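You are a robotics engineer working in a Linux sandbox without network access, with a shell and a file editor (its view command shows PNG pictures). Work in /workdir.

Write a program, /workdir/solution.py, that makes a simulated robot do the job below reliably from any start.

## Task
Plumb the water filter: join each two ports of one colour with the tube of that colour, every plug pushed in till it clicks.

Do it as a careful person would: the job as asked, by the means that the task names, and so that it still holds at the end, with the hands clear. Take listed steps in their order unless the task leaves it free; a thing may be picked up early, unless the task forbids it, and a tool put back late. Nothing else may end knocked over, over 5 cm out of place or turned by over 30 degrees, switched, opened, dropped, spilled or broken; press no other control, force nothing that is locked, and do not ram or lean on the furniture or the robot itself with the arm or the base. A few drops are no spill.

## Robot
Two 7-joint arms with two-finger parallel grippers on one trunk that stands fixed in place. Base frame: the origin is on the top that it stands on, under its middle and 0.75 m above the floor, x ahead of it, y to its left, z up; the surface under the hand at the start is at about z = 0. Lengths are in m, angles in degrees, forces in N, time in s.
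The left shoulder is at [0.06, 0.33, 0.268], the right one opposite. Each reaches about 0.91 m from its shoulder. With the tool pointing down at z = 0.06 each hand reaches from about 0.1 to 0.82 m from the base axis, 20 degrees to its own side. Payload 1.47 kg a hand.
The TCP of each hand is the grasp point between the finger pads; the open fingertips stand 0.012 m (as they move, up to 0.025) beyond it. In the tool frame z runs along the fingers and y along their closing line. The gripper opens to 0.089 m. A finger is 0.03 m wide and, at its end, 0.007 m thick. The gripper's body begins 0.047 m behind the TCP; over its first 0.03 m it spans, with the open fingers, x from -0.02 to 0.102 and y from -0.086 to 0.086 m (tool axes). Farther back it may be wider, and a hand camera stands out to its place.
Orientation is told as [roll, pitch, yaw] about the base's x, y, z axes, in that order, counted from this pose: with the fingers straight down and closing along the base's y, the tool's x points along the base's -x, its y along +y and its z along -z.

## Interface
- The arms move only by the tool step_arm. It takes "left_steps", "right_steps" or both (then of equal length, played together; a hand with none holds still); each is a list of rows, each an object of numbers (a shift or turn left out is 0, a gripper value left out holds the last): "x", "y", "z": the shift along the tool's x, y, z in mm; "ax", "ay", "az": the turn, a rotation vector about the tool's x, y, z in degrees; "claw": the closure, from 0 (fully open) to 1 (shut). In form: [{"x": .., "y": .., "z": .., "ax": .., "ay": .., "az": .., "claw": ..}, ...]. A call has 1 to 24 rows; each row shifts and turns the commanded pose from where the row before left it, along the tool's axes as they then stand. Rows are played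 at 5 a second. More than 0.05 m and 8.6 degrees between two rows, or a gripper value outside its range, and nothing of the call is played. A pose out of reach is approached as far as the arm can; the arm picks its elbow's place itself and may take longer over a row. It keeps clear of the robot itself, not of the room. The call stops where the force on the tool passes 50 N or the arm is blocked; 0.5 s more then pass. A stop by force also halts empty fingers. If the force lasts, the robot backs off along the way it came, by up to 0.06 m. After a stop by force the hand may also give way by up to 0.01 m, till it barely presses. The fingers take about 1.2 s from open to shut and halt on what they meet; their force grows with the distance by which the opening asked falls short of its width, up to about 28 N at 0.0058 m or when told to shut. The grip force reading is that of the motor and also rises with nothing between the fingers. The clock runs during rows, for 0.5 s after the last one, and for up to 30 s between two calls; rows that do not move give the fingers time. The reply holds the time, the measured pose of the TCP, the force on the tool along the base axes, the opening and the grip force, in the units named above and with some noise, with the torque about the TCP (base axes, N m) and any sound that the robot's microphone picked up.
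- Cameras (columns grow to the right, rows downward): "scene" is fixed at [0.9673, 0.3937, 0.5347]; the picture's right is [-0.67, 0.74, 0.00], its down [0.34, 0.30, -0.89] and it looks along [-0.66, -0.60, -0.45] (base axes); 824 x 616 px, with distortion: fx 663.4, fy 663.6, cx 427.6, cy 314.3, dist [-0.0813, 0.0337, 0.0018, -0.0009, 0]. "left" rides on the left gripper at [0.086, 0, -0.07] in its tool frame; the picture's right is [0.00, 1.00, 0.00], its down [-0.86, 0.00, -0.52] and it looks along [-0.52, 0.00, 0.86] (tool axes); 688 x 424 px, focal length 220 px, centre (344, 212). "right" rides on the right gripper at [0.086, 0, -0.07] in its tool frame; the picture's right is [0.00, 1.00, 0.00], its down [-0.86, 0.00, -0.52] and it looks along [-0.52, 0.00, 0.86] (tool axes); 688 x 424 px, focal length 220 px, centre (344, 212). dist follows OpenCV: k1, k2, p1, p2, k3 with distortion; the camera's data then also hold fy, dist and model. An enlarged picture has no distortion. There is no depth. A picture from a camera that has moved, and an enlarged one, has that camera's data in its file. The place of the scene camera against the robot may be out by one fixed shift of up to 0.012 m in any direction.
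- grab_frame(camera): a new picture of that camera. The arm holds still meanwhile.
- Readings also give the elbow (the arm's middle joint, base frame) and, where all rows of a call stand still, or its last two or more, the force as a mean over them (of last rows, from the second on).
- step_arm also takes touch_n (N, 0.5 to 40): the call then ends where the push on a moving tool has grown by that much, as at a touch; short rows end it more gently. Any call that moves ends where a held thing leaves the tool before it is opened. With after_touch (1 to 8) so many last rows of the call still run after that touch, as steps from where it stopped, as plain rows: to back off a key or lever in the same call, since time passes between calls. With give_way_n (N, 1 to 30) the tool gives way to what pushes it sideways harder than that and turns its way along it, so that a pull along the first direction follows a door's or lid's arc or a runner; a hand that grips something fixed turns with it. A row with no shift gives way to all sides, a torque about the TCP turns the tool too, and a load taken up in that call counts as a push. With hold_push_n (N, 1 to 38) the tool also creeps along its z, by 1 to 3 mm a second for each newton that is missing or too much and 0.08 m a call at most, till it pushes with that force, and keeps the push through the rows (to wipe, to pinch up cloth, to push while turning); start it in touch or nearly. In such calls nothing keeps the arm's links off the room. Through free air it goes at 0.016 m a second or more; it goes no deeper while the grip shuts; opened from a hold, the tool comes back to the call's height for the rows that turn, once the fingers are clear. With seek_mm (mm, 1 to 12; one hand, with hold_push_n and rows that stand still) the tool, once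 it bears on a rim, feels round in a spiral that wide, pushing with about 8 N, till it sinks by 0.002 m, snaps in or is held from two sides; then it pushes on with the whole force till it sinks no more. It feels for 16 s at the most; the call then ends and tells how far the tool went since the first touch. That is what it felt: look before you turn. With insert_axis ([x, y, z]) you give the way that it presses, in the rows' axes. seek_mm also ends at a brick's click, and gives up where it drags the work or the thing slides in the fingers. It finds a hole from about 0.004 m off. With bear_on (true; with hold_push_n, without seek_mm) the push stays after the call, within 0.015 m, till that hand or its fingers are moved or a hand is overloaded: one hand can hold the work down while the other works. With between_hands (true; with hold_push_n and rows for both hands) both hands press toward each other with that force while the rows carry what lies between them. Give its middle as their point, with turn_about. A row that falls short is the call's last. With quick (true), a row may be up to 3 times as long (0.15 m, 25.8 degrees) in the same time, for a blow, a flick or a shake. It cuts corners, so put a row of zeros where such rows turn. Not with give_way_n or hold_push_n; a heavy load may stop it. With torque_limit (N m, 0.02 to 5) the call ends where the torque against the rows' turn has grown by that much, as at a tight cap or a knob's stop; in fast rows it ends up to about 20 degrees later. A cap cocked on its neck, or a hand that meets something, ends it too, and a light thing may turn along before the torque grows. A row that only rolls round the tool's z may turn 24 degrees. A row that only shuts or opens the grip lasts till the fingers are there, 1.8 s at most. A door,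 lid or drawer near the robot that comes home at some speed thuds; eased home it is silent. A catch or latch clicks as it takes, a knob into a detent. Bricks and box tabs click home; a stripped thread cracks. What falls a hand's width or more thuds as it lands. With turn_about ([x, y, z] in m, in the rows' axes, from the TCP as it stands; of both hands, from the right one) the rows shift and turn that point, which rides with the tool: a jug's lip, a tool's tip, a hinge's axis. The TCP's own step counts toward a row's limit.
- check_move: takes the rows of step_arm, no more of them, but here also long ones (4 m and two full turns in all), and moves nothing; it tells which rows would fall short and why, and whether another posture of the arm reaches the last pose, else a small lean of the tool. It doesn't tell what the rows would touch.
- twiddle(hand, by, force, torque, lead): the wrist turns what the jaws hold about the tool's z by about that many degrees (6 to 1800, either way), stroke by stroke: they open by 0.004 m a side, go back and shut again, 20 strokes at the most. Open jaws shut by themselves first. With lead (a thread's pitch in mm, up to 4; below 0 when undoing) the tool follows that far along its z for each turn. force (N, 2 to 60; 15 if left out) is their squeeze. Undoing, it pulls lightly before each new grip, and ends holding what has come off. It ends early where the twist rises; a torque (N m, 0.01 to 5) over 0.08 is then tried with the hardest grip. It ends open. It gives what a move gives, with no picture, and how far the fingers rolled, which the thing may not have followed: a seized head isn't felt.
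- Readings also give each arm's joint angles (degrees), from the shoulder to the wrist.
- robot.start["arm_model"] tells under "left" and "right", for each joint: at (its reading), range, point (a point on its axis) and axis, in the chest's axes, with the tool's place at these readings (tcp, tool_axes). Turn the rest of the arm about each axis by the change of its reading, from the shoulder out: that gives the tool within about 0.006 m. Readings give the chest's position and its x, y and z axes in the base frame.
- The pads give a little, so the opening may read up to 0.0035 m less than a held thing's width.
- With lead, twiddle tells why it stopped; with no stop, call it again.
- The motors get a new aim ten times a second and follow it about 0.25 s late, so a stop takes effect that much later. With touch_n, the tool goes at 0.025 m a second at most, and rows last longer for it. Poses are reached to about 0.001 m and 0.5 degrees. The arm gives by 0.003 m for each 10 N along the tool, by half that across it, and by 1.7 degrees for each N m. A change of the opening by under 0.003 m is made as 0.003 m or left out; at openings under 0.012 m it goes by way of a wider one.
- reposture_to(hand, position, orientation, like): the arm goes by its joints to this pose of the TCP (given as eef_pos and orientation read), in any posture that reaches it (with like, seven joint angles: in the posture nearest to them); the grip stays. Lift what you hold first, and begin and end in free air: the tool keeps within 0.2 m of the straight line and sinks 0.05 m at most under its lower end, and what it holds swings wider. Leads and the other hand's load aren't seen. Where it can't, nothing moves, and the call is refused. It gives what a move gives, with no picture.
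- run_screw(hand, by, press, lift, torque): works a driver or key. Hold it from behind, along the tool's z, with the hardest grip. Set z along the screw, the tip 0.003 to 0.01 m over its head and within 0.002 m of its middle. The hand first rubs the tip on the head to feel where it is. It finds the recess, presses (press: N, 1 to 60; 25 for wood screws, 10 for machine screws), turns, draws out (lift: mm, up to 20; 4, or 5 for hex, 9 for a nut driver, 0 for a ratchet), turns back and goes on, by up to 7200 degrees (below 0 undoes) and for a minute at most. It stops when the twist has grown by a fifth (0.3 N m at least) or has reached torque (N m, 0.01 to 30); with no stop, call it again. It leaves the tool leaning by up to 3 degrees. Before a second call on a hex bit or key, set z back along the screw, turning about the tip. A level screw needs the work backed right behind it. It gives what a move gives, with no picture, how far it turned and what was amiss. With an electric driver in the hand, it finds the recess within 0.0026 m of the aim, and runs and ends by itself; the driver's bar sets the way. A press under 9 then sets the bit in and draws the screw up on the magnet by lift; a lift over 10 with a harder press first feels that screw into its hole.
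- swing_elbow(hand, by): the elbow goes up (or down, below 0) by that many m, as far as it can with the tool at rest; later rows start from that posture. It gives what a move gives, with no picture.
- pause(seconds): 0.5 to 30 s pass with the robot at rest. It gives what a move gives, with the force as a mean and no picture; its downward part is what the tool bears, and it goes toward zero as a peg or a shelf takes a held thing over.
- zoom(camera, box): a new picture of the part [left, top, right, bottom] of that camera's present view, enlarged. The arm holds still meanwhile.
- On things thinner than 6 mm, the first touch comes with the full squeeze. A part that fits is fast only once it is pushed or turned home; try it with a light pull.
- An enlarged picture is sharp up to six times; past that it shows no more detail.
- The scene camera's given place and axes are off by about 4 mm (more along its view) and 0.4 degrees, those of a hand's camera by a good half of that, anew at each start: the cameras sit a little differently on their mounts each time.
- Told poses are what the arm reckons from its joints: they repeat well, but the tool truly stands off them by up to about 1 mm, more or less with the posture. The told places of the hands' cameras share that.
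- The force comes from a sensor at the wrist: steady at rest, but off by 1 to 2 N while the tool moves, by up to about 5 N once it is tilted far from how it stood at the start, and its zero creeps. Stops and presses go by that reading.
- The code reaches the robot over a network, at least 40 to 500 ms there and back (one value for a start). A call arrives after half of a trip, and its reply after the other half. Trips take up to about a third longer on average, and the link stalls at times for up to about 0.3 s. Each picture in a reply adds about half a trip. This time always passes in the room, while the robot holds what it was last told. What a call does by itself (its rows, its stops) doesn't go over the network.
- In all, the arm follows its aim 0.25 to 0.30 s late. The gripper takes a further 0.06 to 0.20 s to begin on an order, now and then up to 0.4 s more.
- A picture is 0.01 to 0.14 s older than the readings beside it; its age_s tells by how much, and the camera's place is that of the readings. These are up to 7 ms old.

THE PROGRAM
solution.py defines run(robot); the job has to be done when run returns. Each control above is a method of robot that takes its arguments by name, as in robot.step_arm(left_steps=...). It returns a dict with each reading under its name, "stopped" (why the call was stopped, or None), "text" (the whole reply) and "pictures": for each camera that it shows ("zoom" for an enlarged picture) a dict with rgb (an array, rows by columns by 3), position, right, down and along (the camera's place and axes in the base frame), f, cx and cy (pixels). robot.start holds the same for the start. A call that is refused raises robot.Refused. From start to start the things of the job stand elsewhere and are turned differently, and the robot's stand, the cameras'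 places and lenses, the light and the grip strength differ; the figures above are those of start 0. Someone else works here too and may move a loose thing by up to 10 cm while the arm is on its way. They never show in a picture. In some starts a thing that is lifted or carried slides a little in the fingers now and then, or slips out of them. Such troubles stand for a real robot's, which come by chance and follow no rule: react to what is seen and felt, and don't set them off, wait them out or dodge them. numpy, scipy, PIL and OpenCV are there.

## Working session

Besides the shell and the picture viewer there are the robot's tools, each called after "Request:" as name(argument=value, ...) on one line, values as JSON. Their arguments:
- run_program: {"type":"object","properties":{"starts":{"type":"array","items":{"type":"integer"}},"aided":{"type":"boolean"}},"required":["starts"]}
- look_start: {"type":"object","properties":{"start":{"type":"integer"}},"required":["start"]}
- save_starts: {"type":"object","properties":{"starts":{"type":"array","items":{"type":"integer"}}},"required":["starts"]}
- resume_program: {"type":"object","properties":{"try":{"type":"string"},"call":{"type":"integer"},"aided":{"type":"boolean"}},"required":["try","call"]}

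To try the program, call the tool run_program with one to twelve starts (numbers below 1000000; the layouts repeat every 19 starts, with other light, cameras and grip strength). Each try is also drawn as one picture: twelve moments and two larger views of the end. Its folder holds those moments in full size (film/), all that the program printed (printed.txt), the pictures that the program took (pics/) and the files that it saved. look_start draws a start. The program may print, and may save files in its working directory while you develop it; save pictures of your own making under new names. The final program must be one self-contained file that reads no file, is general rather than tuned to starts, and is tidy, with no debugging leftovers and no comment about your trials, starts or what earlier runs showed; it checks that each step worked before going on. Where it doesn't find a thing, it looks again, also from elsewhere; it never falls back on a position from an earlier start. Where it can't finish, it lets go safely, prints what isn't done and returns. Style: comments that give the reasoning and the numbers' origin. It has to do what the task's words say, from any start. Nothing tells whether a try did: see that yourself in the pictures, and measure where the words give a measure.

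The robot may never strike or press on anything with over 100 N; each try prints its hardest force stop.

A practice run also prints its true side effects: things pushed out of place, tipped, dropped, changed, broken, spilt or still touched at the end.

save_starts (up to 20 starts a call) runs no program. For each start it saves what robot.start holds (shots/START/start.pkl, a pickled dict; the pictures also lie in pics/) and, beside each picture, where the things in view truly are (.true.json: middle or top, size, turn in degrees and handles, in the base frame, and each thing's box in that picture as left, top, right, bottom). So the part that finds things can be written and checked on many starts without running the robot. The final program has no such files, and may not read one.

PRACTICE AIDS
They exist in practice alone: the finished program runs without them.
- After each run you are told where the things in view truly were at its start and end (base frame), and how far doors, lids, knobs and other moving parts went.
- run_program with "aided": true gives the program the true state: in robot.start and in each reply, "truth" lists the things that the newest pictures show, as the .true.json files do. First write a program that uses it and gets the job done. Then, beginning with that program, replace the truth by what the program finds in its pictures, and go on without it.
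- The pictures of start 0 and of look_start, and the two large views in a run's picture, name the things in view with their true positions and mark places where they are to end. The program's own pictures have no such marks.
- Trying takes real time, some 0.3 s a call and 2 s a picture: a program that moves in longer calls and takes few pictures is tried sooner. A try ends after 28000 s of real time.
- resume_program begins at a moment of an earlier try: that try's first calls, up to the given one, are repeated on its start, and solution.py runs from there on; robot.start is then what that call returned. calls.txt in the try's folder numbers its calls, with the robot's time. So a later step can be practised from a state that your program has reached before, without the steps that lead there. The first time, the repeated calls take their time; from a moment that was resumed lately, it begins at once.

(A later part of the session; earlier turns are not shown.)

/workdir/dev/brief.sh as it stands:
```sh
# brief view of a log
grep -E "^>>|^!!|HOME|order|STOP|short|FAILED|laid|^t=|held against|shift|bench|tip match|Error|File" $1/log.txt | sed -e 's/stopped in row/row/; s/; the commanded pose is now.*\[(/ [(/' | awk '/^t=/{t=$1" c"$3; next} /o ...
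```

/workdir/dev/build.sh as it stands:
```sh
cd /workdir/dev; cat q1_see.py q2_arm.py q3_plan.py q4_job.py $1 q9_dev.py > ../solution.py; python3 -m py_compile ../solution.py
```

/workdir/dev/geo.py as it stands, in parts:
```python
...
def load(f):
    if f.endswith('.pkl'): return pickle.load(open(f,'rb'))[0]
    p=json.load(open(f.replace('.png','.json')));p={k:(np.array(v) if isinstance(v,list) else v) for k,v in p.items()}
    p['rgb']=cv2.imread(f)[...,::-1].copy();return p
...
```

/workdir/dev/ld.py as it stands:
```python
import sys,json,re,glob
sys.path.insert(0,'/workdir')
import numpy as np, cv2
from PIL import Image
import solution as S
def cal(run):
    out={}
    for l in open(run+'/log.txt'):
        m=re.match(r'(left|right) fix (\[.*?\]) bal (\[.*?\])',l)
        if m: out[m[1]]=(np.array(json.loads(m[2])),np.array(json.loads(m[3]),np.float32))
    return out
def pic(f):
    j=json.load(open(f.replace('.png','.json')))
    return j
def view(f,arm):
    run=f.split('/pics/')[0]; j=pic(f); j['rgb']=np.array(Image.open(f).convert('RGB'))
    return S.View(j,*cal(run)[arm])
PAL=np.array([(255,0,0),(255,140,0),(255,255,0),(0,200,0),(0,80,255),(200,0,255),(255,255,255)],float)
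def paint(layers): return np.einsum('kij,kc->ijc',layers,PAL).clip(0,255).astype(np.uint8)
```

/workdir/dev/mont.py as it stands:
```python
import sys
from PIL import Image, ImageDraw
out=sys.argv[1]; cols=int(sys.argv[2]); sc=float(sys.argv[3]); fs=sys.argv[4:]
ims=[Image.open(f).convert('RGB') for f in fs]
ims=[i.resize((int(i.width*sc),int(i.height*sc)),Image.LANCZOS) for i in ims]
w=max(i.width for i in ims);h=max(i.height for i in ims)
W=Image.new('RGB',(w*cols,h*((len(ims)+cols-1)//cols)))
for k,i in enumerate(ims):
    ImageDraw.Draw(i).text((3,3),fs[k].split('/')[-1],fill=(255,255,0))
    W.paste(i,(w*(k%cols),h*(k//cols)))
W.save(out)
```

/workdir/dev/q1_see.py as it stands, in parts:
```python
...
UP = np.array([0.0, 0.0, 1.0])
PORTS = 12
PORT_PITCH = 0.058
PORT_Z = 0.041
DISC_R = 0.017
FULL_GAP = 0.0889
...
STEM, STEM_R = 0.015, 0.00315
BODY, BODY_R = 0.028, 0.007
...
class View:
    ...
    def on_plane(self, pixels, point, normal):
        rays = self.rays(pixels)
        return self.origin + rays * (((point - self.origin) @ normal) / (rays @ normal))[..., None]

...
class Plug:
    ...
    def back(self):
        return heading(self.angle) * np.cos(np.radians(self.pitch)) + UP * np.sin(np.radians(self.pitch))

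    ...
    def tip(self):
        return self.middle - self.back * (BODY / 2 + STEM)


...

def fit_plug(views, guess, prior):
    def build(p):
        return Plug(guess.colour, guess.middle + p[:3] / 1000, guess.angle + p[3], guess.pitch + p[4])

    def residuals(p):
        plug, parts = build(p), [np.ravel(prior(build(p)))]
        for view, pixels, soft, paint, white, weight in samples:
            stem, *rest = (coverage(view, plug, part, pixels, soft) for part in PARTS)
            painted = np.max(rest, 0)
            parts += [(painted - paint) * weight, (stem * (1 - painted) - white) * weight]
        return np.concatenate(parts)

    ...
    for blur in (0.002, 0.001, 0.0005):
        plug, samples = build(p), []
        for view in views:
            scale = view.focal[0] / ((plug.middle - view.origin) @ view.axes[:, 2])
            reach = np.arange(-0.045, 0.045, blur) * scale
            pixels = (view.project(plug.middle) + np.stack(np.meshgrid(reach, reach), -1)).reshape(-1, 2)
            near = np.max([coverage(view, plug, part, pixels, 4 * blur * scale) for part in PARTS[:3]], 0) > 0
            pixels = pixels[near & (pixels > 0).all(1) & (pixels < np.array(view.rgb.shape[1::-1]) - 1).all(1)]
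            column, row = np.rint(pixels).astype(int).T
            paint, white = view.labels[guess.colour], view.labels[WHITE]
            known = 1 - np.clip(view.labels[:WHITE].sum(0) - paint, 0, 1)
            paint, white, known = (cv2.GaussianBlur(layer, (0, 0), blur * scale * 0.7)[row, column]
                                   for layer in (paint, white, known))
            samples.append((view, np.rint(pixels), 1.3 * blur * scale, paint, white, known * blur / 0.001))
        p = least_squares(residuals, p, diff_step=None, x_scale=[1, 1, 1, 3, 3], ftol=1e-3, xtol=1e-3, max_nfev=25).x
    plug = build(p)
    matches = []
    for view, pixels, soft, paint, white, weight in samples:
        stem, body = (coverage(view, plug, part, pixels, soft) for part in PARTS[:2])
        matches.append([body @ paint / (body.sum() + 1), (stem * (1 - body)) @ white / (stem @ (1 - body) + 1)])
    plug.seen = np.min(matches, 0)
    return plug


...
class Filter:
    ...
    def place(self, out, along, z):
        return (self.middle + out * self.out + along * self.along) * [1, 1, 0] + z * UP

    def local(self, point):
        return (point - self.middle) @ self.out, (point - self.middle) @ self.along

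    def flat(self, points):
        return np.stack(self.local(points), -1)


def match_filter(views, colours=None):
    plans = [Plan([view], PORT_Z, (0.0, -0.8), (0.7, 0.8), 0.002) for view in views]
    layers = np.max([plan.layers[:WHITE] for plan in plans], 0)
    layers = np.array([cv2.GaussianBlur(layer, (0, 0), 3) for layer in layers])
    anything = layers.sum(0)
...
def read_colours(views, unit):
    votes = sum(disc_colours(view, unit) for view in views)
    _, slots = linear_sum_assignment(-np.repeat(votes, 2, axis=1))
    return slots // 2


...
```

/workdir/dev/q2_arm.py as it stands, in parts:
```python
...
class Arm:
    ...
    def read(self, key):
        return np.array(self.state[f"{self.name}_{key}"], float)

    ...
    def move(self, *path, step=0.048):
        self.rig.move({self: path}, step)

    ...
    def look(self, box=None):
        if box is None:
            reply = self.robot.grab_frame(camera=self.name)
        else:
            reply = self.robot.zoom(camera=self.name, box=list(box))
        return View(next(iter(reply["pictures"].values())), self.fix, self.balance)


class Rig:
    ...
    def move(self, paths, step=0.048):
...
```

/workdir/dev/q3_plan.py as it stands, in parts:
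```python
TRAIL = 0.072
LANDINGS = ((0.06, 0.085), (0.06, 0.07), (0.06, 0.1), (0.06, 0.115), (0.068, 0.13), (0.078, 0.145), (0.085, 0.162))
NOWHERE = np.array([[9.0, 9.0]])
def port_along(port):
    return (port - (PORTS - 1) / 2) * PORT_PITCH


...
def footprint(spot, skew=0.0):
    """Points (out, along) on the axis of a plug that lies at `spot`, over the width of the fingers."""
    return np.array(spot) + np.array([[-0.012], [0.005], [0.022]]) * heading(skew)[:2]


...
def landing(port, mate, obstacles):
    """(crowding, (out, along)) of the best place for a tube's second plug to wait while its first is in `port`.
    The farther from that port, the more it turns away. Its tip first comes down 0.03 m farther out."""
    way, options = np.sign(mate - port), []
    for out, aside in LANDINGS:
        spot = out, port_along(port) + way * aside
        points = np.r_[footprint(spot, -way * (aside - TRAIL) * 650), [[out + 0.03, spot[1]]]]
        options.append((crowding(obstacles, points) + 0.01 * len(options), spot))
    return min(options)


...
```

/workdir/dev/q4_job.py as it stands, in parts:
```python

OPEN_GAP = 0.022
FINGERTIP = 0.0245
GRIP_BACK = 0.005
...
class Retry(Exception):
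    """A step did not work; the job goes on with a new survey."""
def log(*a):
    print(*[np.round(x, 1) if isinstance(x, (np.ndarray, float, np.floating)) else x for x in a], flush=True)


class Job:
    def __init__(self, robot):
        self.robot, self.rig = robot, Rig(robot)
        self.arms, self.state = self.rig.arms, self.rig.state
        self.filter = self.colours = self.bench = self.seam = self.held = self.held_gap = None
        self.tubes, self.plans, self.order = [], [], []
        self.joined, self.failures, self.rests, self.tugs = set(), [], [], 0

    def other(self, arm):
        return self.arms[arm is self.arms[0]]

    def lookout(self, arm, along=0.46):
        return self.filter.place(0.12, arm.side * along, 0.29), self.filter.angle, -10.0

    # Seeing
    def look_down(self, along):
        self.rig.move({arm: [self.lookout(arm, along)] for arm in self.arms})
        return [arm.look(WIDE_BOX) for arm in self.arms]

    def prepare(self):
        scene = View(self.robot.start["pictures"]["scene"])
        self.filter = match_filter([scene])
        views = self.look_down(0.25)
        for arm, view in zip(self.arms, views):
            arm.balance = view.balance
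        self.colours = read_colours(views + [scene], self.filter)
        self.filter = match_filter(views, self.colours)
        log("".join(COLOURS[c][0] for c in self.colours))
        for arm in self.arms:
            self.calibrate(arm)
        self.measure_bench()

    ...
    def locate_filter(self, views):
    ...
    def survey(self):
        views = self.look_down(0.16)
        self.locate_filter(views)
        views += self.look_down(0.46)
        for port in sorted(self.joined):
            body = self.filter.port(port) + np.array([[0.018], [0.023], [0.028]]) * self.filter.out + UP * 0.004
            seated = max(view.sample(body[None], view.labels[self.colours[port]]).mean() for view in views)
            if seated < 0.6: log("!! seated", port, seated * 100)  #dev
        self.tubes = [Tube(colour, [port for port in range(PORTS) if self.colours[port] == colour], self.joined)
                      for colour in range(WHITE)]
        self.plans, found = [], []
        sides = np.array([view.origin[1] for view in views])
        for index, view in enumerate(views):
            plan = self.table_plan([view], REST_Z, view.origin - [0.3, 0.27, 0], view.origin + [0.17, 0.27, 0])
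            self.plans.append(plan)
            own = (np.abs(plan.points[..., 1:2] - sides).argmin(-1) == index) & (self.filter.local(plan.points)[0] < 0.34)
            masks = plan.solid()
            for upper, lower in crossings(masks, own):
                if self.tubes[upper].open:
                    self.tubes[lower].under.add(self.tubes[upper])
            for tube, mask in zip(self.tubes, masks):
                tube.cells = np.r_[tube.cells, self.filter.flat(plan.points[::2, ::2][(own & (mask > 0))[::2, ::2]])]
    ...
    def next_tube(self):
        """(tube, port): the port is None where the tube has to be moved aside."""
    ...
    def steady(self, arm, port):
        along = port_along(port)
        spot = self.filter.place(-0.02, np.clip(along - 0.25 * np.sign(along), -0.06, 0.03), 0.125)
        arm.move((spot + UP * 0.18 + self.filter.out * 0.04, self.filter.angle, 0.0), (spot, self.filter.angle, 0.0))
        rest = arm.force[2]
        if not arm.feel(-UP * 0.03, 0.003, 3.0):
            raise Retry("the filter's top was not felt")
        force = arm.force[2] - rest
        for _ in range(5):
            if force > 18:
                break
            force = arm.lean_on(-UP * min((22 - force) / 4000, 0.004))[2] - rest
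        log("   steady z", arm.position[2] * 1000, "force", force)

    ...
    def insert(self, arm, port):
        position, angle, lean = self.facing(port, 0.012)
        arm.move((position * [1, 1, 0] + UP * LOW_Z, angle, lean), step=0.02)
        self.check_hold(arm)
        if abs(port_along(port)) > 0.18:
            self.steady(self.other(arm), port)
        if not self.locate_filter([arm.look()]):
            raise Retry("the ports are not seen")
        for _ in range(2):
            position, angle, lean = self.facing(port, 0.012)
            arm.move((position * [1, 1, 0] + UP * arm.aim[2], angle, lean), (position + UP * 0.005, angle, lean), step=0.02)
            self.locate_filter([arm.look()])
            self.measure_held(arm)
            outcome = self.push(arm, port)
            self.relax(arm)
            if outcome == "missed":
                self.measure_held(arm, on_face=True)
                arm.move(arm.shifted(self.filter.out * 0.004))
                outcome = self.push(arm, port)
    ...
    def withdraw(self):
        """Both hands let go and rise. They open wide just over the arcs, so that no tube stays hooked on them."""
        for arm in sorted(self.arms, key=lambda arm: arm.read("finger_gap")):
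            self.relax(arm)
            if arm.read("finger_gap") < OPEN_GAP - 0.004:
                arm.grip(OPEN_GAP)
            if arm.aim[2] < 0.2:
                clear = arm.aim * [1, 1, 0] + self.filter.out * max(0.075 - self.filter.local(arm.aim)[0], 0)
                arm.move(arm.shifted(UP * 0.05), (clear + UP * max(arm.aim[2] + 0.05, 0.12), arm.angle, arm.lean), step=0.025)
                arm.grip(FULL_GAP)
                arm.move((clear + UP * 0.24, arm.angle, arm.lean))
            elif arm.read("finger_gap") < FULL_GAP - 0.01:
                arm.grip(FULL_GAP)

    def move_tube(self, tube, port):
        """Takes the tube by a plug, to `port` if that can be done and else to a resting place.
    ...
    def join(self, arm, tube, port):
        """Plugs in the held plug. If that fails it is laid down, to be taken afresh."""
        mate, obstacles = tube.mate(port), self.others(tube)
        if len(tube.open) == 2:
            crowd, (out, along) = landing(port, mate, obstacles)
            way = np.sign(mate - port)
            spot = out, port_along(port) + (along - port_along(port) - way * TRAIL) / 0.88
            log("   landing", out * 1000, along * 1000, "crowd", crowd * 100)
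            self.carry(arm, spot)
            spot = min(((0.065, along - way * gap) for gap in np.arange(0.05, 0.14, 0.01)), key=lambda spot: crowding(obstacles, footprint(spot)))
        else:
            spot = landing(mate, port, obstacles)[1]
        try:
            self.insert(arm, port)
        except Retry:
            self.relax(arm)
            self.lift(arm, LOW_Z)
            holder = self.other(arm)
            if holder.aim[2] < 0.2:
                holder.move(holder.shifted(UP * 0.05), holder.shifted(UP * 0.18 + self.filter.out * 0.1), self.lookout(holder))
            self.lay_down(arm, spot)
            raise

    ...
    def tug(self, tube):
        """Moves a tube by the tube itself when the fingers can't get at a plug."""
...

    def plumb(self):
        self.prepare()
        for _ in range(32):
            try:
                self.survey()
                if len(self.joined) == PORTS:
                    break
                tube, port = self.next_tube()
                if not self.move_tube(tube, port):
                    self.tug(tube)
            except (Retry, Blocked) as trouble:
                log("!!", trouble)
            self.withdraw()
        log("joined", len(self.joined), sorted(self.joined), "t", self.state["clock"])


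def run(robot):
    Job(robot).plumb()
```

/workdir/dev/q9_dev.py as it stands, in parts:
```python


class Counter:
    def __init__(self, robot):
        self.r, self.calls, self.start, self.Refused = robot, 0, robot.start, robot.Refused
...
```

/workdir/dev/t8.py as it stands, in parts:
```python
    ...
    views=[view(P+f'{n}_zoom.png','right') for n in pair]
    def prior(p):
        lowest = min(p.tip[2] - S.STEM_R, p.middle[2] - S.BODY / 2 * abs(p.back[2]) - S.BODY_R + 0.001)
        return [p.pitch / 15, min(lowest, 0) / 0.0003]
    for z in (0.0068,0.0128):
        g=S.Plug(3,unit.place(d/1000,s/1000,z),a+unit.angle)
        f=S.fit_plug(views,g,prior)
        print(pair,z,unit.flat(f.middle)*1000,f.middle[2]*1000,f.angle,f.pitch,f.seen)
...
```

View /tmp/m114.png

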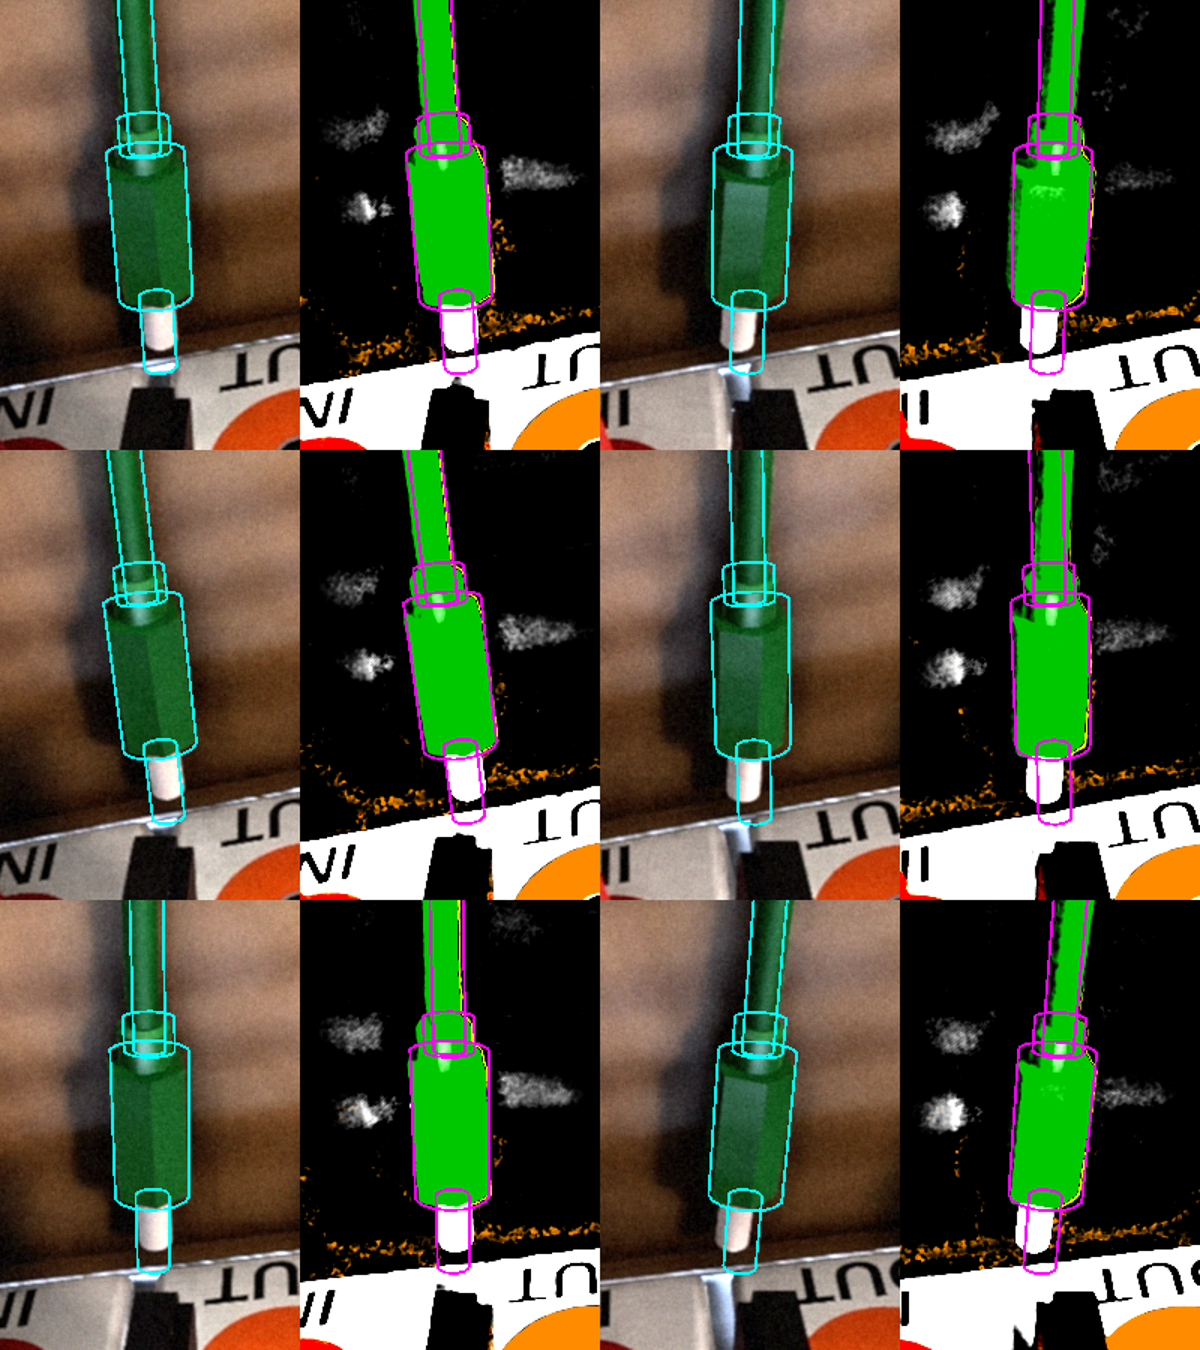

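```bash
cd /workdir; grep -h "seated" runs/016*/log.txt | head; python3 - <<'E'
import re
def sub(f,a,b,n=1):
    s=open(f).read(); assert s.count(a)>=1,(f,a); open(f,'w').write(s.replace(a,b) if n==0 else s.replace(a,b,n))
f='dev/q1_see.py'
sub(f,"def fit_plug(views, guess, prior):\n    def build(p):","""def fit_plug(views, guess, unit):
    def prior(plug):
        lowest = min(plug.tip[2] - STEM_R, plug.middle[2] - BODY / 2 * abs(plug.back[2]) - BODY_R + 0.001)
        return [plug.pitch / 15, min(lowest, 0) / 0.0003]

    def build(p):""")
sub(f,"        plug, parts = build(p), [np.ravel(prior(build(p)))]\n","        plug = build(p)\n        parts = [prior(plug)]\n")
sub(f,"""            column, row = np.rint(pixels).astype(int).T
""","""            pixels = pixels[~unit.fills(view, pixels)]
            column, row = np.rint(pixels).astype(int).T
""")
sub(f,"""        return np.stack(self.local(points), -1)
""","""        return np.stack(self.local(points), -1)

    def fills(self, view, pixels):
        \"\"\"Which of the pixels have the filter, or the 2 mm before its foot, on their line of sight.\"\"\"
        out, along = self.local(np.array([view.on_plane(pixels, UP * z, UP) for z in (0.0, TOP_Z)]))
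        return ((out < 0.002) & (np.abs(along) < 0.36)).any(0)
""")
sub(f,"PORT_Z = 0.041\n","PORT_Z, TOP_Z = 0.041, 0.081\n")
f='dev/q4_job.py'
sub(f,"""
        def prior(p):
            lowest = min(p.tip[2] - STEM_R, p.middle[2] - BODY / 2 * abs(p.back[2]) - BODY_R + 0.001)
            return [p.pitch / 15, min(lowest, 0) / 0.0003]

        fitted = fit_plug(views, best, prior)""","        fitted = fit_plug(views, best, self.filter)")
sub(f,"-0.06, 0.03), 0.125)","-0.06, 0.03), TOP_Z + 0.03)")
sub(f,"""        if abs(port_along(port)) > 0.18:
            self.steady(self.other(arm), port)
        if not self.locate_filter([arm.look()]):
            raise Retry("the ports are not seen")
""","""        if not self.locate_filter([arm.look()]):
            raise Retry("the ports are not seen")
        if abs(port_along(port)) > 0.18:
            self.steady(self.other(arm), port)
""")
sub(f,"            spot = out, port_along(port) + (along","            spot = max(out, 0.06), port_along(port) + (along")
sub(f,"""    def lookout(self, arm, along=0.46):
        return self.filter.place(0.12, arm.side * along, 0.29), self.filter.angle, -10.0""",
"""    def lookout(self, arm, along=0.46):
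        out, aside = ((0.0, 0.0), (0.04, 0.04), (-0.02, 0.08))[self.setbacks % 3]
        return self.filter.place(0.12 + out, arm.side * (along + aside), 0.29), self.filter.angle, -10.0""")
sub(f,"self.joined, self.failures, self.rests, self.tugs = set(), [], [], 0","self.joined, self.failures, self.rests = set(), [], []\n        self.tugs = self.setbacks = 0")
sub(f,"view.origin - [0.3, 0.27, 0], view.origin + [0.17, 0.27, 0])","view.origin - [0.3, 0.31, 0], view.origin + [0.17, 0.31, 0])")
sub(f,"""        scene = View(self.robot.start["pictures"]["scene"])
        self.filter = match_filter([scene])
        views = self.look_down(0.25)
        for arm, view in zip(self.arms, views):
            arm.balance = view.balance
        self.colours = read_colours(views + [scene], self.filter)
        self.filter = match_filter(views, self.colours)
""","""        scene = View(self.robot.grab_frame(camera="scene")["pictures"]["scene"])
        self.filter = match_filter([scene]) or self.search_filter()
        views = self.look_down(0.25)
        for arm, view in zip(self.arms, views):
            arm.balance = view.balance
        self.colours = read_colours(views + [scene], self.filter)
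        self.filter = match_filter(views, self.colours) or self.search_filter()
""")
sub(f,"""    def prepare(self):""","""    def search_filter(self):
        \"\"\"Looks for the row of ports with the hands' cameras, from farther and farther ahead.\"\"\"
        for ahead in (0.4, 0.48, 0.56):
            self.rig.move({arm: [(np.array([ahead, arm.side * 0.2, 0.3]), 0.0, 0.0)] for arm in self.arms})
            unit = match_filter([arm.look() for arm in self.arms])
            if unit:
                return unit
        raise Retry("the filter is not seen")

    def prepare(self):""")
sub(f,"""            if seated < 0.6: log("!! seated", port, seated * 100)  #dev""","""            if seated < 0.8: log("!! seated", port, seated * 100)  #dev""")
sub(f,"            if arm.aim[2] < 0.2:\n                clear =","            if arm.aim[2] < 0.2 and self.filter:\n                clear =")
s=open(f).read()
i=s.index("    def plumb(self):"); j=s.index("def run(robot):")
s=s[:i]+'''    def advance(self):
        """One round: hands clear, a fresh survey, and one plug or tube handled."""
        self.withdraw()
        if not self.prepared:
            self.prepare()
            self.prepared = True
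        self.survey()
        if len(self.joined) < PORTS:
            tube, port = self.next_tube()
            if not self.move_tube(tube, port):
                self.tug(tube)
            return False
        return True

    def plumb(self):
        idle = most = 0
        last = []  #dev
        while idle < PATIENCE:
            try:
                if self.advance():
                    break
                last = []  #dev
            except (Retry, Blocked, self.robot.Refused) as trouble:
                log("!!", trouble)
                self.setbacks += 1
                last.append(str(trouble))  #dev
                if len(last) >= 7 or last.count(last[-1]) >= 5: break  #dev
            idle = 0 if len(self.joined) > most else idle + 1
            most = max(most, len(self.joined))
        self.withdraw()
        log("joined", len(self.joined), sorted(self.joined), "t", self.state["clock"])


'''+s[j:]
s=s.replace("OPEN_GAP = 0.022\n","PATIENCE = 12\nOPEN_GAP = 0.022\n").replace("        self.tugs = self.setbacks = 0","        self.tugs, self.setbacks, self.prepared = 0, 0, False")
open(f,'w').write(s)
f='dev/q3_plan.py'
sub(f,"LANDINGS = ((0.06, 0.085), (0.06, 0.07), (0.06, 0.1), (0.06, 0.115), (0.068, 0.13), (0.078, 0.145), (0.085, 0.162))",
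"LANDINGS = ((0.05, 0.1), (0.056, 0.115), (0.042, 0.085), (0.068, 0.13), (0.034, 0.07), (0.078, 0.145), (0.085, 0.162))")
sub(f,"[[out + 0.03, spot[1]]]]","[[max(out, 0.06) + 0.03, spot[1]]]]")
E
sh dev/build.sh; sed -i 's/f=S.fit_plug(views,g,prior)/f=S.fit_plug(views,g,unit)/' dev/t8.py; python3 dev/t8.py; grep -n "landing(" dev/q4_job.py; python3 - <<'E'
import pickle,glob
import numpy as np
z=[ (pickle.load(open(f,'rb'))) for f in glob.glob('/workdir/shots/*/start.pkl')]
print(np.array([[*s['left_eef_pos'],*s['right_eef_pos']] for s in z]).round(2))
E
```

```text
(288, 291) 0.0068 [ 32.3 -66.7] 8.867543159473163 -14.938443202674042 1.672810712390081 [0.9 0.9]
(288, 291) 0.0128 [ 32.3 -66.7] 8.871591189036844 -14.979255541331673 1.655165324903632 [0.9 0.9]
(318, 320) 0.0068 [ 34.  -67.4] 9.174144754102572 -12.47994797472987 0.5273587974692653 [0.9 0.9]
(318, 320) 0.0128 [ 34.1 -67.4] 9.175186520575982 -12.470913254617834 0.5736097794228935 [0.9 0.9]
(348, 350) 0.0068 [ 34.6 -67.6] 9.374774472400839 -12.24860330618563 2.7322858826369107 [0.9 0.9]
(348, 350) 0.0128 [ 34.7 -67.6] 9.479301182421796 -12.23256129961535 3.2657741697257854 [0.9 0.9]
493:                        options.append((cost + 1, plug, arm, landing(tube.mate(port), port, self.others(tube))[1]))
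521:            crowd, (out, along) = landing(port, mate, obstacles)
528:            spot = landing(mate, port, obstacles)[1]
[[ 0.37  0.13  0.39  0.41 -0.21  0.31]
 [ 0.37  0.28  0.37  0.38 -0.09  0.34]
 [ 0.34  0.19  0.39  0.38 -0.09  0.38]
 [ 0.39  0.24  0.31  0.38 -0.09  0.39]
 [ 0.39  0.07  0.33  0.35 -0.31  0.33]
 [ 0.4   0.24  0.3   0.46 -0.05  0.36]
 [ 0.38  0.08  0.35  0.34 -0.2   0.39]
 [ 0.39  0.25  0.32  0.38 -0.1   0.35]
 [ 0.38  0.26  0.39  0.39 -0.07  0.34]
 [ 0.34  0.19  0.38  0.39 -0.05  0.31]
 [ 0.29  0.66  0.29  0.39 -0.04  0.29]
 [ 0.32  0.03  0.4   0.4  -0.45  0.3 ]
 [ 0.37  0.13  0.36  0.33 -0.21  0.38]
 [ 0.35  0.18  0.37  0.37 -0.13  0.4 ]
 [ 0.46  0.03  0.4   0.33 -0.33  0.37]
 [ 0.36  0.16  0.39  0.37 -0.13  0.37]
 [ 0.4   0.24  0.32  0.37 -0.14  0.4 ]
 [ 0.37  0.12  0.39  0.37 -0.14  0.39]
 [ 0.43  0.17  0.3   0.37 -0.13  0.31]]
```

```bash
cd /workdir; python3 - <<'E'
def sub(f,a,b):
    s=open(f).read(); assert s.count(a)==1,(f,a); open(f,'w').write(s.replace(a,b))
sub('dev/q3_plan.py',"""        spot = out, port_along(port) + way * aside
        points = np.r_[footprint(spot, -way * (aside - TRAIL) * 650), [[max(out, 0.06) + 0.03, spot[1]]]]
""","""        spot = max(out, 0.06), port_along(port) + way * aside
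        points = np.r_[footprint((out, spot[1]), -way * (aside - 0.055) * 550), [[spot[0] + 0.03, spot[1]]]]
""")
sub('dev/q4_job.py',"spot = max(out, 0.06), port_along(port) + (along","spot = out, port_along(port) + (along")
E
sh dev/build.sh
```

```text
(no output)
```

Request:
run_program(starts=[9,14,2,1])

```text
start 9: the program ran to its end; ended at 1146 s after 791 calls; force stops 0; side effects: none; picture: runs/017_start9/film.png
truly, at the start (base frame, m): green tube middle [0.559, -0.425, 0.004]; green plug middle [0.45, -0.436, 0.007], turned 80.0 degrees; green plug middle [0.46, -0.377, 0.007], turned 80.0 degrees; red tube middle [0.5, -0.292, 0.004]; red plug middle [0.4, -0.338, 0.007], turned 99.0 degrees; red plug middle [0.391, -0.279, 0.007], turned 99.0 degrees; orange tube middle [0.502, -0.193, 0.004]; orange plug middle [0.393, -0.207, 0.007], turned 81.0 degrees; orange plug middle [0.402, -0.148, 0.007], turned 81.0 degrees; blue tube middle [0.516, -0.062, 0.004]; blue plug middle [0.413, -0.102, 0.007], turned 96.0 degrees; blue plug middle [0.407, -0.043, 0.007], turned 96.0 degrees; yellow tube middle [0.544, 0.037, 0.004]; yellow plug middle [0.436, 0.019, 0.007], turned 83.0 degrees; yellow plug middle [0.443, 0.079, 0.007], turned 83.0 degrees; purple tube middle [0.511, 0.194, 0.004]
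truly, at the end (base frame, m): green tube middle [0.392, -0.112, 0.032]; green plug middle [0.297, -0.221, 0.042], turned 89.0 degrees; green plug middle [0.311, 0.009, 0.042], turned 84.0 degrees; red tube middle [0.387, -0.015, 0.071]; red plug middle [0.304, -0.106, 0.042], turned 87.0 degrees; red plug middle [0.315, 0.067, 0.042], turned 85.0 degrees; orange tube middle [0.379, -0.284, 0.033]; orange plug middle [0.285, -0.395, 0.042], turned 88.0 degrees; orange plug middle [0.3, -0.164, 0.042], turned 84.0 degrees; blue tube middle [0.403, 0.062, 0.032]; blue plug middle [0.308, -0.048, 0.042], turned 88.0 degrees; blue plug middle [0.323, 0.183, 0.042], turned 84.0 degrees; yellow tube middle [0.396, -0.314, 0.034]; yellow plug middle [0.288, -0.337, 0.042], turned 87.0 degrees; yellow plug middle [0.292, -0.28, 0.042], turned 86.0 degrees; purple tube middle [0.425, 0.175, 0.025]
!! a finger came down on something
t=1145 call 791 survey
joined 12 [0, 1, 2, 3, 4, 5, 6, 7, 8, 9, 10, 11] t 1145.2

start 14: the program ran to its end; ended at 952 s after 654 calls; force stops 0; side effects: none; picture: runs/017_start14/film.png
truly, at the start (base frame, m): green tube middle [0.547, -0.215, 0.004]; green plug middle [0.446, -0.259, 0.007], turned 98.0 degrees; green plug middle [0.438, -0.199, 0.007], turned 98.0 degrees; red tube middle [0.532, -0.082, 0.004]; red plug middle [0.431, -0.128, 0.007], turned 99.0 degrees; red plug middle [0.422, -0.068, 0.007], turned 99.0 degrees; orange tube middle [0.484, 0.033, 0.004]; orange plug middle [0.376, 0.012, 0.007], turned 85.0 degrees; orange plug middle [0.381, 0.071, 0.007], turned 86.0 degrees; blue tube middle [0.523, 0.189, 0.005]; blue plug middle [0.417, 0.212, 0.007], turned -88.0 degrees; blue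 plug middle [0.417, 0.172, 0.007], turned -97.0 degrees; yellow tube middle [0.471, 0.321, 0.004]; yellow plug middle [0.396, 0.24, 0.007], turned 122.0 degrees; yellow plug middle [0.365, 0.292, 0.007], turned 122.0 degrees; purple tube middle [0.461, 0.476, 0.004]
truly, at the end (base frame, m): green tube middle [0.416, 0.035, 0.034]; green plug middle [0.328, -0.081, 0.042], turned 92.0 degrees; green plug middle [0.327, 0.15, 0.042], turned 88.0 degrees; red tube middle [0.425, 0.123, 0.031]; red plug middle [0.327, 0.035, 0.042], turned 91.0 degrees; red plug middle [0.327, 0.208, 0.042], turned 89.0 degrees; orange tube middle [0.415, -0.138, 0.034]; orange plug middle [0.329, -0.255, 0.042], turned 92.0 degrees; orange plug middle [0.328, -0.024, 0.042], turned 88.0 degrees; blue tube middle [0.413, 0.209, 0.033]; blue plug middle [0.326, 0.324, 0.042], turned -92.0 degrees; blue plug middle [0.327, 0.093, 0.042], turned -88.0 degrees; yellow tube middle [0.434, -0.167, 0.035]; yellow plug middle [0.328, -0.197, 0.042], turned 90.0 degrees; yellow plug middle [0.328, -0.139, 0.042], turned 90.0 degrees; purple tube middle [0.429, 0.324, 0.026]
t=952 call 654 survey
joined 12 [0, 1, 2, 3, 4, 5, 6, 7, 8, 9, 10, 11] t 951.5

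start 2: the program ran to its end; ended at 1064 s after 692 calls; force stops 0; side effects: none; picture: runs/017_start2/film.png
truly, at the start (base frame, m): green tube middle [0.586, -0.145, 0.004]; green plug middle [0.475, -0.154, 0.007], turned 79.0 degrees; green plug middle [0.489, -0.091, 0.007], turned 77.0 degrees; red tube middle [0.474, -0.078, 0.005]; red plug middle [0.371, -0.095, 0.007], turned 91.0 degrees; red plug middle [0.37, -0.035, 0.007], turned 91.0 degrees; orange tube middle [0.53, 0.119, 0.004]; orange plug middle [0.422, 0.103, 0.007], turned 83.0 degrees; orange plug middle [0.429, 0.163, 0.007], turned 83.0 degrees; blue tube middle [0.465, 0.156, 0.006]; blue plug middle [0.357, 0.124, 0.007], turned 86.0 degrees; blue plug middle [0.362, 0.17, 0.007], turned 90.0 degrees; yellow tube middle [0.468, 0.239, 0.004]; yellow plug middle [0.36, 0.222, 0.007], turned 83.0 degrees; yellow plug middle [0.367, 0.282, 0.007], turned 83.0 degrees; purple tube middle [0.54, 0.33, 0.004]
truly, at the end (base frame, m): green tube middle [0.403, 0.055, 0.033]; green plug middle [0.319, -0.063, 0.042], turned 94.0 degrees; green plug middle [0.31, 0.167, 0.042], turned 90.0 degrees; red tube middle [0.409, 0.136, 0.03]; red plug middle [0.315, 0.052, 0.042], turned 94.0 degrees; red plug middle [0.308, 0.225, 0.042], turned 91.0 degrees; orange tube middle [0.409, -0.117, 0.033]; orange plug middle [0.326, -0.237, 0.042], turned 94.0 degrees; orange plug middle [0.317, -0.007, 0.042], turned 90.0 degrees; blue tube middle [0.394, 0.236, 0.032]; blue plug middle [0.313, 0.11, 0.042], turned 94.0 degrees; blue plug middle [0.304, 0.341, 0.042], turned 90.0 degrees; yellow tube middle [0.428, -0.146, 0.035]; yellow plug middle [0.324, -0.18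, 0.042], turned 92.0 degrees; yellow plug middle [0.322, -0.122, 0.042], turned 92.0 degrees; purple tube middle [0.406, 0.345, 0.025]
t=1063 call 692 survey
joined 12 [0, 1, 2, 3, 4, 5, 6, 7, 8, 9, 10, 11] t 1063.4

start 1: the program ran to its end; ended at 1156 s after 677 calls; force stops 0; side effects: none; picture: runs/017_start1/film.png
truly, at the start (base frame, m): green tube middle [0.472, -0.36, 0.004]; green plug middle [0.362, -0.374, 0.007], turned 81.0 degrees; green plug middle [0.371, -0.314, 0.007], turned 81.0 degrees; red tube middle [0.473, -0.252, 0.004]; red plug middle [0.365, -0.233, 0.007], turned 64.0 degrees; red plug middle [0.391, -0.179, 0.007], turned 64.0 degrees; orange tube middle [0.52, -0.061, 0.006]; orange plug middle [0.409, -0.061, 0.007], turned 76.0 degrees; orange plug middle [0.427, -0.006, 0.007], turned 76.0 degrees; blue tube middle [0.455, -0.018, 0.004]; blue plug middle [0.347, -0.039, 0.007], turned 85.0 degrees; blue plug middle [0.352, 0.021, 0.007], turned 85.0 degrees; yellow tube middle [0.502, 0.224, 0.009]; yellow plug middle [0.47, 0.118, 0.008], turned 150.0 degrees; yellow plug middle [0.423, 0.15, 0.007], turned 150.0 degrees; purple tube middle [0.484, 0.242, 0.006]
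truly, at the end (base frame, m): green tube middle [0.394, 0.019, 0.033]; green plug middle [0.305, -0.095, 0.042], turned 91.0 degrees; green plug middle [0.308, 0.135, 0.042], turned 87.0 degrees; red tube middle [0.406, 0.106, 0.03]; red plug middle [0.306, 0.02, 0.042], turned 90.0 degrees; red plug middle [0.309, 0.194, 0.042], turned 87.0 degrees; orange tube middle [0.391, -0.155, 0.033]; orange plug middle [0.302, -0.269, 0.042], turned 91.0 degrees; orange plug middle [0.305, -0.038, 0.042], turned 87.0 degrees; blue tube middle [0.397, 0.192, 0.031]; blue plug middle [0.307, 0.079, 0.042], turned 91.0 degrees; blue plug middle [0.311, 0.309, 0.042], turned 87.0 degrees; yellow tube middle [0.408, -0.184, 0.036]; yellow plug middle [0.302, -0.212, 0.042], turned 89.0 degrees; yellow plug middle [0.303, -0.154, 0.042], turned 89.0 degrees; purple tube middle [0.414, 0.309, 0.026]
t=1155 call 677 survey
joined 12 [0, 1, 2, 3, 4, 5, 6, 7, 8, 9, 10, 11] t 1155.2
```

```bash
cd /workdir; for s in 9 14 2 1; do echo "== $s"; sh dev/brief.sh runs/017_start$s | cut -c1-250; done; python3 dev/mont.py /tmp/m115.png 2 0.8 runs/017_start{9,14,2,1}/film/11_*.png
```

```text
== 9
 bench [ 690. -525.] next table z 24.7;
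t=56 c37 [ p9 b6 r8 g3 o0 y2 ] >> p d108 s227 a18 q0.98 left cost -0.35 to 9; HOME 9 offset [-13.9   0.    0.7];
t=132 c89 [ p11 b6 r8 g3 o0 y1 ] >> p d52 s310 a-32 q0.98 left cost -0.36 to 11; HOME 11 offset [-14.    0.3   0.6];
t=195 c137 [ b6 r8 g3 o0 y2 ] >> y d141 s163 a-2 q0.99 right cost 0.07 to [  85.  -395.8]; z 26.7;
t=249 c164 [ b6 r8 g3 o0 y2 ] >> b d124 s-18 a8 q0.99 right cost -0.35 to 6; HOME 6 offset [-13.3   0.2   0.8];
t=311 c206 [ b10 r8 g3 o0 y2 ] >> b d50 s135 a-27 q0.99 left cost -0.35 to 10; HOME 10 offset [-13.1  -0.    1.1];
t=376 c253 [ r8 g3 o0 y2 ] >> r d112 s-194 a13 q0.97 right cost -0.35 to 8; HOME 8 offset [-13.6  -0.4   0.2];
t=440 c296 [ r5 g3 o0 y2 ] >> r d89 s8 a48 q0.97 right cost -0.15 to 5; HOME 5 offset [-14.7  -0.1   0.6];
t=490 c335 [ g3 o0 y2 ] >> o d117 s-67 a-7 q0.98 right cost 0.06 to [  85.  -556.3]; z 26.1;
t=542 c362 [ g3 o4 y2 ] >> g d180 s-352 a-7 q0.99 right cost -0.35 to 3; HOME 3 offset [-13.5  -0.3   1. ];
t=605 c404 [ g7 o4 y2 ] >> tug g d69 s-73 a-19 q0.91 right; shift [ 47.6 -27.5] cost 0.0;
t=638 c427 [ g7 o0 y2 ] >> tug g d83 s-63 a-27 q0.90 right; shift [ 37.5 -65. ] cost 0.0;
t=670 c450 [ g7 o0 y2 ] >> tug g d99 s-73 a-27 q0.86 right; shift [ 38.9 -38.9] cost 10.0;
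t=702 c473 [ g7 o0 y2 ] >> g d49 s-45 a-27 q0.99 right cost 0.28 to 7; !! a finger came down on something;
t=723 c490 [ g7 o0 y2 ] >> tug g d115 s-82 a-27 q0.85 right; shift [ 27.5 -47.6] cost 0.0;
t=755 c513 [ g7 o4 y2 ] >> tug g d36 s-142 a-4 q0.80 right; shift [ 37.5 -65. ] cost 0.0;
t=784 c536 [ g7 o4 y2 ] >> tug g d133 s-87 a-19 q0.79 right; shift [ 38.9 -38.9] cost 10.0;
t=817 c559 [ g7 o0 y2 ] >> g d81 s-32 a-42 q0.97 right cost 0.48 to 7; HOME 7 offset [-13.7  -0.6   0.5];
t=870 c599 [ o4 y2 ] >> o d77 s-557 a3 q0.99 right cost -0.29 to 4; HOME 4 offset [-13.3   0.1   1.1];
t=937 c643 [ o0 y2 ] >> o d56 s-201 a33 q0.98 right cost -0.36 to 0; HOME 0 offset [-14.5  -0.    0.1];
t=1004 c692 [ y2 ] >> y d73 s-397 a3 q0.98 right cost -0.34 to 2; HOME 2 offset [-13.5  -0.2   0.9];
t=1081 c743 [ y1 ] >> y d84 s-339 a48 q0.98 right cost -0.14 to 1; HOME 1 offset [-15.2  -0.    0.1];
== 14
 bench [ 735. -465.] next table z 25.2;
t=53 c37 [ p9 b6 r8 g3 o0 y1 ] >> y d79 s180 a30 q0.99 right cost 0.08 to [  85.  -495.4]; z 26.6;
t=110 c64 [ p9 b6 r8 g3 o0 y2 ] >> p d56 s350 a20 q0.97 left cost -0.36 to 9; HOME 9 offset [-13.8   0.1   0.8];
t=186 c116 [ p11 b6 r8 g3 o4 y2 ] >> p d48 s305 a-25 q0.98 left cost -0.31 to 11; HOME 11 offset [-17.2   0.3  -0.3];
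t=257 c169 [ b6 r8 g3 o4 y2 ] >> o d64 s6 a-5 q0.96 left cost 0.10 to [ 85.  433.9]; z 26.7;
t=308 c196 [ b6 r8 g3 o4 y2 ] >> b d102 s107 a-5 q0.99 left cost -0.35 to 6; HOME 6 offset [-13.1   0.2   1.3];
t=370 c238 [ b10 r8 g3 o4 y2 ] >> b d48 s135 a-30 q0.99 left cost -0.36 to 10; HOME 10 offset [-15.5   0.1  -0.2];
t=439 c289 [ r8 g3 o4 y2 ] >> r d106 s-133 a9 q0.98 left cost -0.34 to 8; HOME 8 offset [-13.4   0.1   0.9];
t=505 c332 [ r5 g3 o4 y2 ] >> r d83 s9 a49 q0.99 left cost -0.07 to 5; HOME 5 offset [-13.2   0.2   1.1];
t=556 c371 [ g3 o4 y2 ] >> g d131 s-323 a5 q0.97 right cost -0.35 to 3; HOME 3 offset [-14.1  -0.1   0.5];
t=620 c415 [ g7 o4 y2 ] >> g d32 s-62 a-16 q0.98 left cost -0.02 to 7; HOME 7 offset [-15.2   0.4  -0.4];
t=675 c457 [ o4 y2 ] >> o d79 s432 a4 q0.98 left cost -0.35 to 4; HOME 4 offset [-13.5   0.3   0.8];
t=741 c501 [ o0 y2 ] >> o d56 s-198 a34 q0.98 right cost -0.35 to 0; HOME 0 offset [-14.7  -0.3   0.9];
t=810 c552 [ y2 ] >> y d86 s-434 a-5 q0.98 right cost -0.36 to 2; HOME 2 offset [-14.5  -0.4   0.4];
t=884 c603 [ y1 ] >> y d81 s-339 a45 q0.97 right cost -0.09 to 1; HOME 1 offset [-15.    0.    0.3];
== 2
 bench [ 715. -490.] next table z 26.0;
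t=56 c37 [ p11 b6 r8 g3 o0 y2 ] >> y d64 s138 a-7 q0.99 right cost 0.08 to [  85.  -450.6]; z 27.0;
t=111 c64 [ p9 b6 r8 g3 o0 y2 ] >> p d145 s208 a3 q0.99 left cost -0.35 to 9; HOME 9 offset [-13.7  -0.3   1.1];
t=191 c117 [ p11 b6 r8 g3 o0 y2 ] >> p d51 s308 a-27 q0.99 left cost -0.36 to 11; HOME 11 offset [-12.3   0.4   1.4];
t=258 c165 [ b6 r8 g3 o0 y2 ] >> b d57 s41 a-2 q0.98 left cost 0.06 to [ 85. 369.]; z 26.1;
t=309 c191 [ b6 r8 g3 o0 y2 ] >> o d121 s16 a-7 q0.99 right cost 0.08 to [  85. -591.]; z 27.0;
t=364 c218 [ b6 r8 g3 o0 y2 ] >> b d75 s370 a-2 q0.98 left cost -0.36 to 6; HOME 6 offset [-11.7  -0.2   1.5];
t=428 c260 [ b10 r8 g3 o0 y2 ] >> b d45 s132 a-27 q0.98 left cost -0.36 to 10; HOME 10 offset [-12.6   0.2   1.6];
t=494 c307 [ r8 g3 o0 y2 ] >> g d166 s-244 a-12 q0.99 right cost 0.06 to [  85. -311.]; z 27.0;
t=542 c333 [ r8 g3 o0 y2 ] >> r d66 s-119 a-2 q0.99 left cost -0.34 to 8; HOME 8 offset [-13.9  -0.    0.5];
t=610 c377 [ r5 g3 o0 y2 ] >> r d74 s7 a53 q0.97 left cost -0.12 to 5; HOME 5 offset [-12.9  -0.    1.1];
t=661 c415 [ g3 o0 y2 ] >> g d78 s-310 a-2 q0.99 right cost -0.36 to 3; HOME 3 offset [-15.2  -0.    0.2];
t=726 c459 [ g7 o0 y2 ] >> g d30 s-62 a-13 q0.98 left cost -0.04 to 7; HOME 7 offset [-15.2   0.3   1.1];
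t=780 c498 [ o4 y2 ] >> o d85 s-520 a-7 q0.99 right cost -0.30 to 4; HOME 4 offset [-13.8  -0.3   1. ];
t=846 c541 [ o0 y2 ] >> o d58 s-203 a33 q0.99 right cost -0.35 to 0; HOME 0 offset [-13.9  -0.4   0.8];
t=917 c591 [ y2 ] >> y d85 s-378 a-12 q0.98 right cost -0.36 to 2; HOME 2 offset [-14.2   0.1   0.5];
t=994 c642 [ y1 ] >> y d85 s-338 a48 q0.98 right cost -0.11 to 1; HOME 1 offset [-14.2   0.3   0.7];
== 1
 bench [ 650. -550.] next table z 25.0;
t=64 c37 [ p9 b6 r8 g3 o4 y2 ] >> y d124 s112 a61 q0.99 right cost 0.08 to [  85.  -510.2]; z 26.7;
t=126 c64 [ p11 b6 r8 g3 o4 y2 ] >> p d108 s255 a-34 q0.99 left cost -0.36 to 11; HOME 11 offset [-15.6   0.2  -0.1];
t=221 c120 [ p9 b6 r8 g3 o4 y2 ] >> p d53 s213 a31 q0.99 left cost -0.36 to 9; HOME 9 offset [-15.5   0.5  -0.7];
t=299 c171 [ b6 r8 g3 o4 y2 ] >> o d133 s-55 a-14 q0.98 right cost 0.57 to [  85.  -630.5]; z 26.2;
t=358 c198 [ b6 r8 g3 o4 y2 ] >> b d54 s-90 a-4 q0.97 right cost -0.31 to 6; HOME 6 offset [-13.1  -0.    1.6];
t=433 c242 [ b10 r8 g3 o4 y2 ] >> b d50 s134 a-29 q0.99 left cost -0.29 to 10; HOME 10 offset [-14.2   0.    0.4];
t=511 c291 [ r8 g3 o4 y2 ] >> r d99 s-230 a-24 q0.96 right cost -0.35 to 8; HOME 8 offset [-13.7   0.5   1.4];
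t=590 c337 [ r5 g3 o4 y2 ] >> r d85 s7 a51 q0.96 left cost -0.12 to 5; HOME 5 offset [-14.4  -0.    0.5];
t=655 c377 [ g3 o0 y2 ] >> g d75 s-423 a-9 q0.98 right cost -0.36 to 3; HOME 3 offset [-14.4  -0.1   0.9];
t=730 c420 [ g7 o0 y2 ] >> tug g d69 s-74 a-14 q0.92 right; shift [ 47.6 -27.5] cost 0.0;
t=769 c443 [ g7 o0 y2 ] >> g d37 s-58 a-19 q0.97 right cost 0.02 to 7; HOME 7 offset [-15.    0.2   0.5];
t=836 c486 [ o0 y2 ] >> o d80 s-698 a6 q0.98 right cost -0.34 to 0; HOME 0 offset [-14.9  -0.    0.5];
t=934 c541 [ o4 y2 ] >> o d51 s-215 a-29 q0.97 right cost -0.34 to 4; HOME 4 offset [-12.1   0.    2.1];
t=994 c579 [ y2 ] >> y d79 s-509 a1 q0.98 right cost -0.36 to 2; HOME 2 offset [-13.3   0.2   1.1];
t=1080 c629 [ y1 ] >> y d89 s-339 a51 q0.98 right cost -0.16 to 1; HOME 1 offset [-13.6   0.3   1.1];
```

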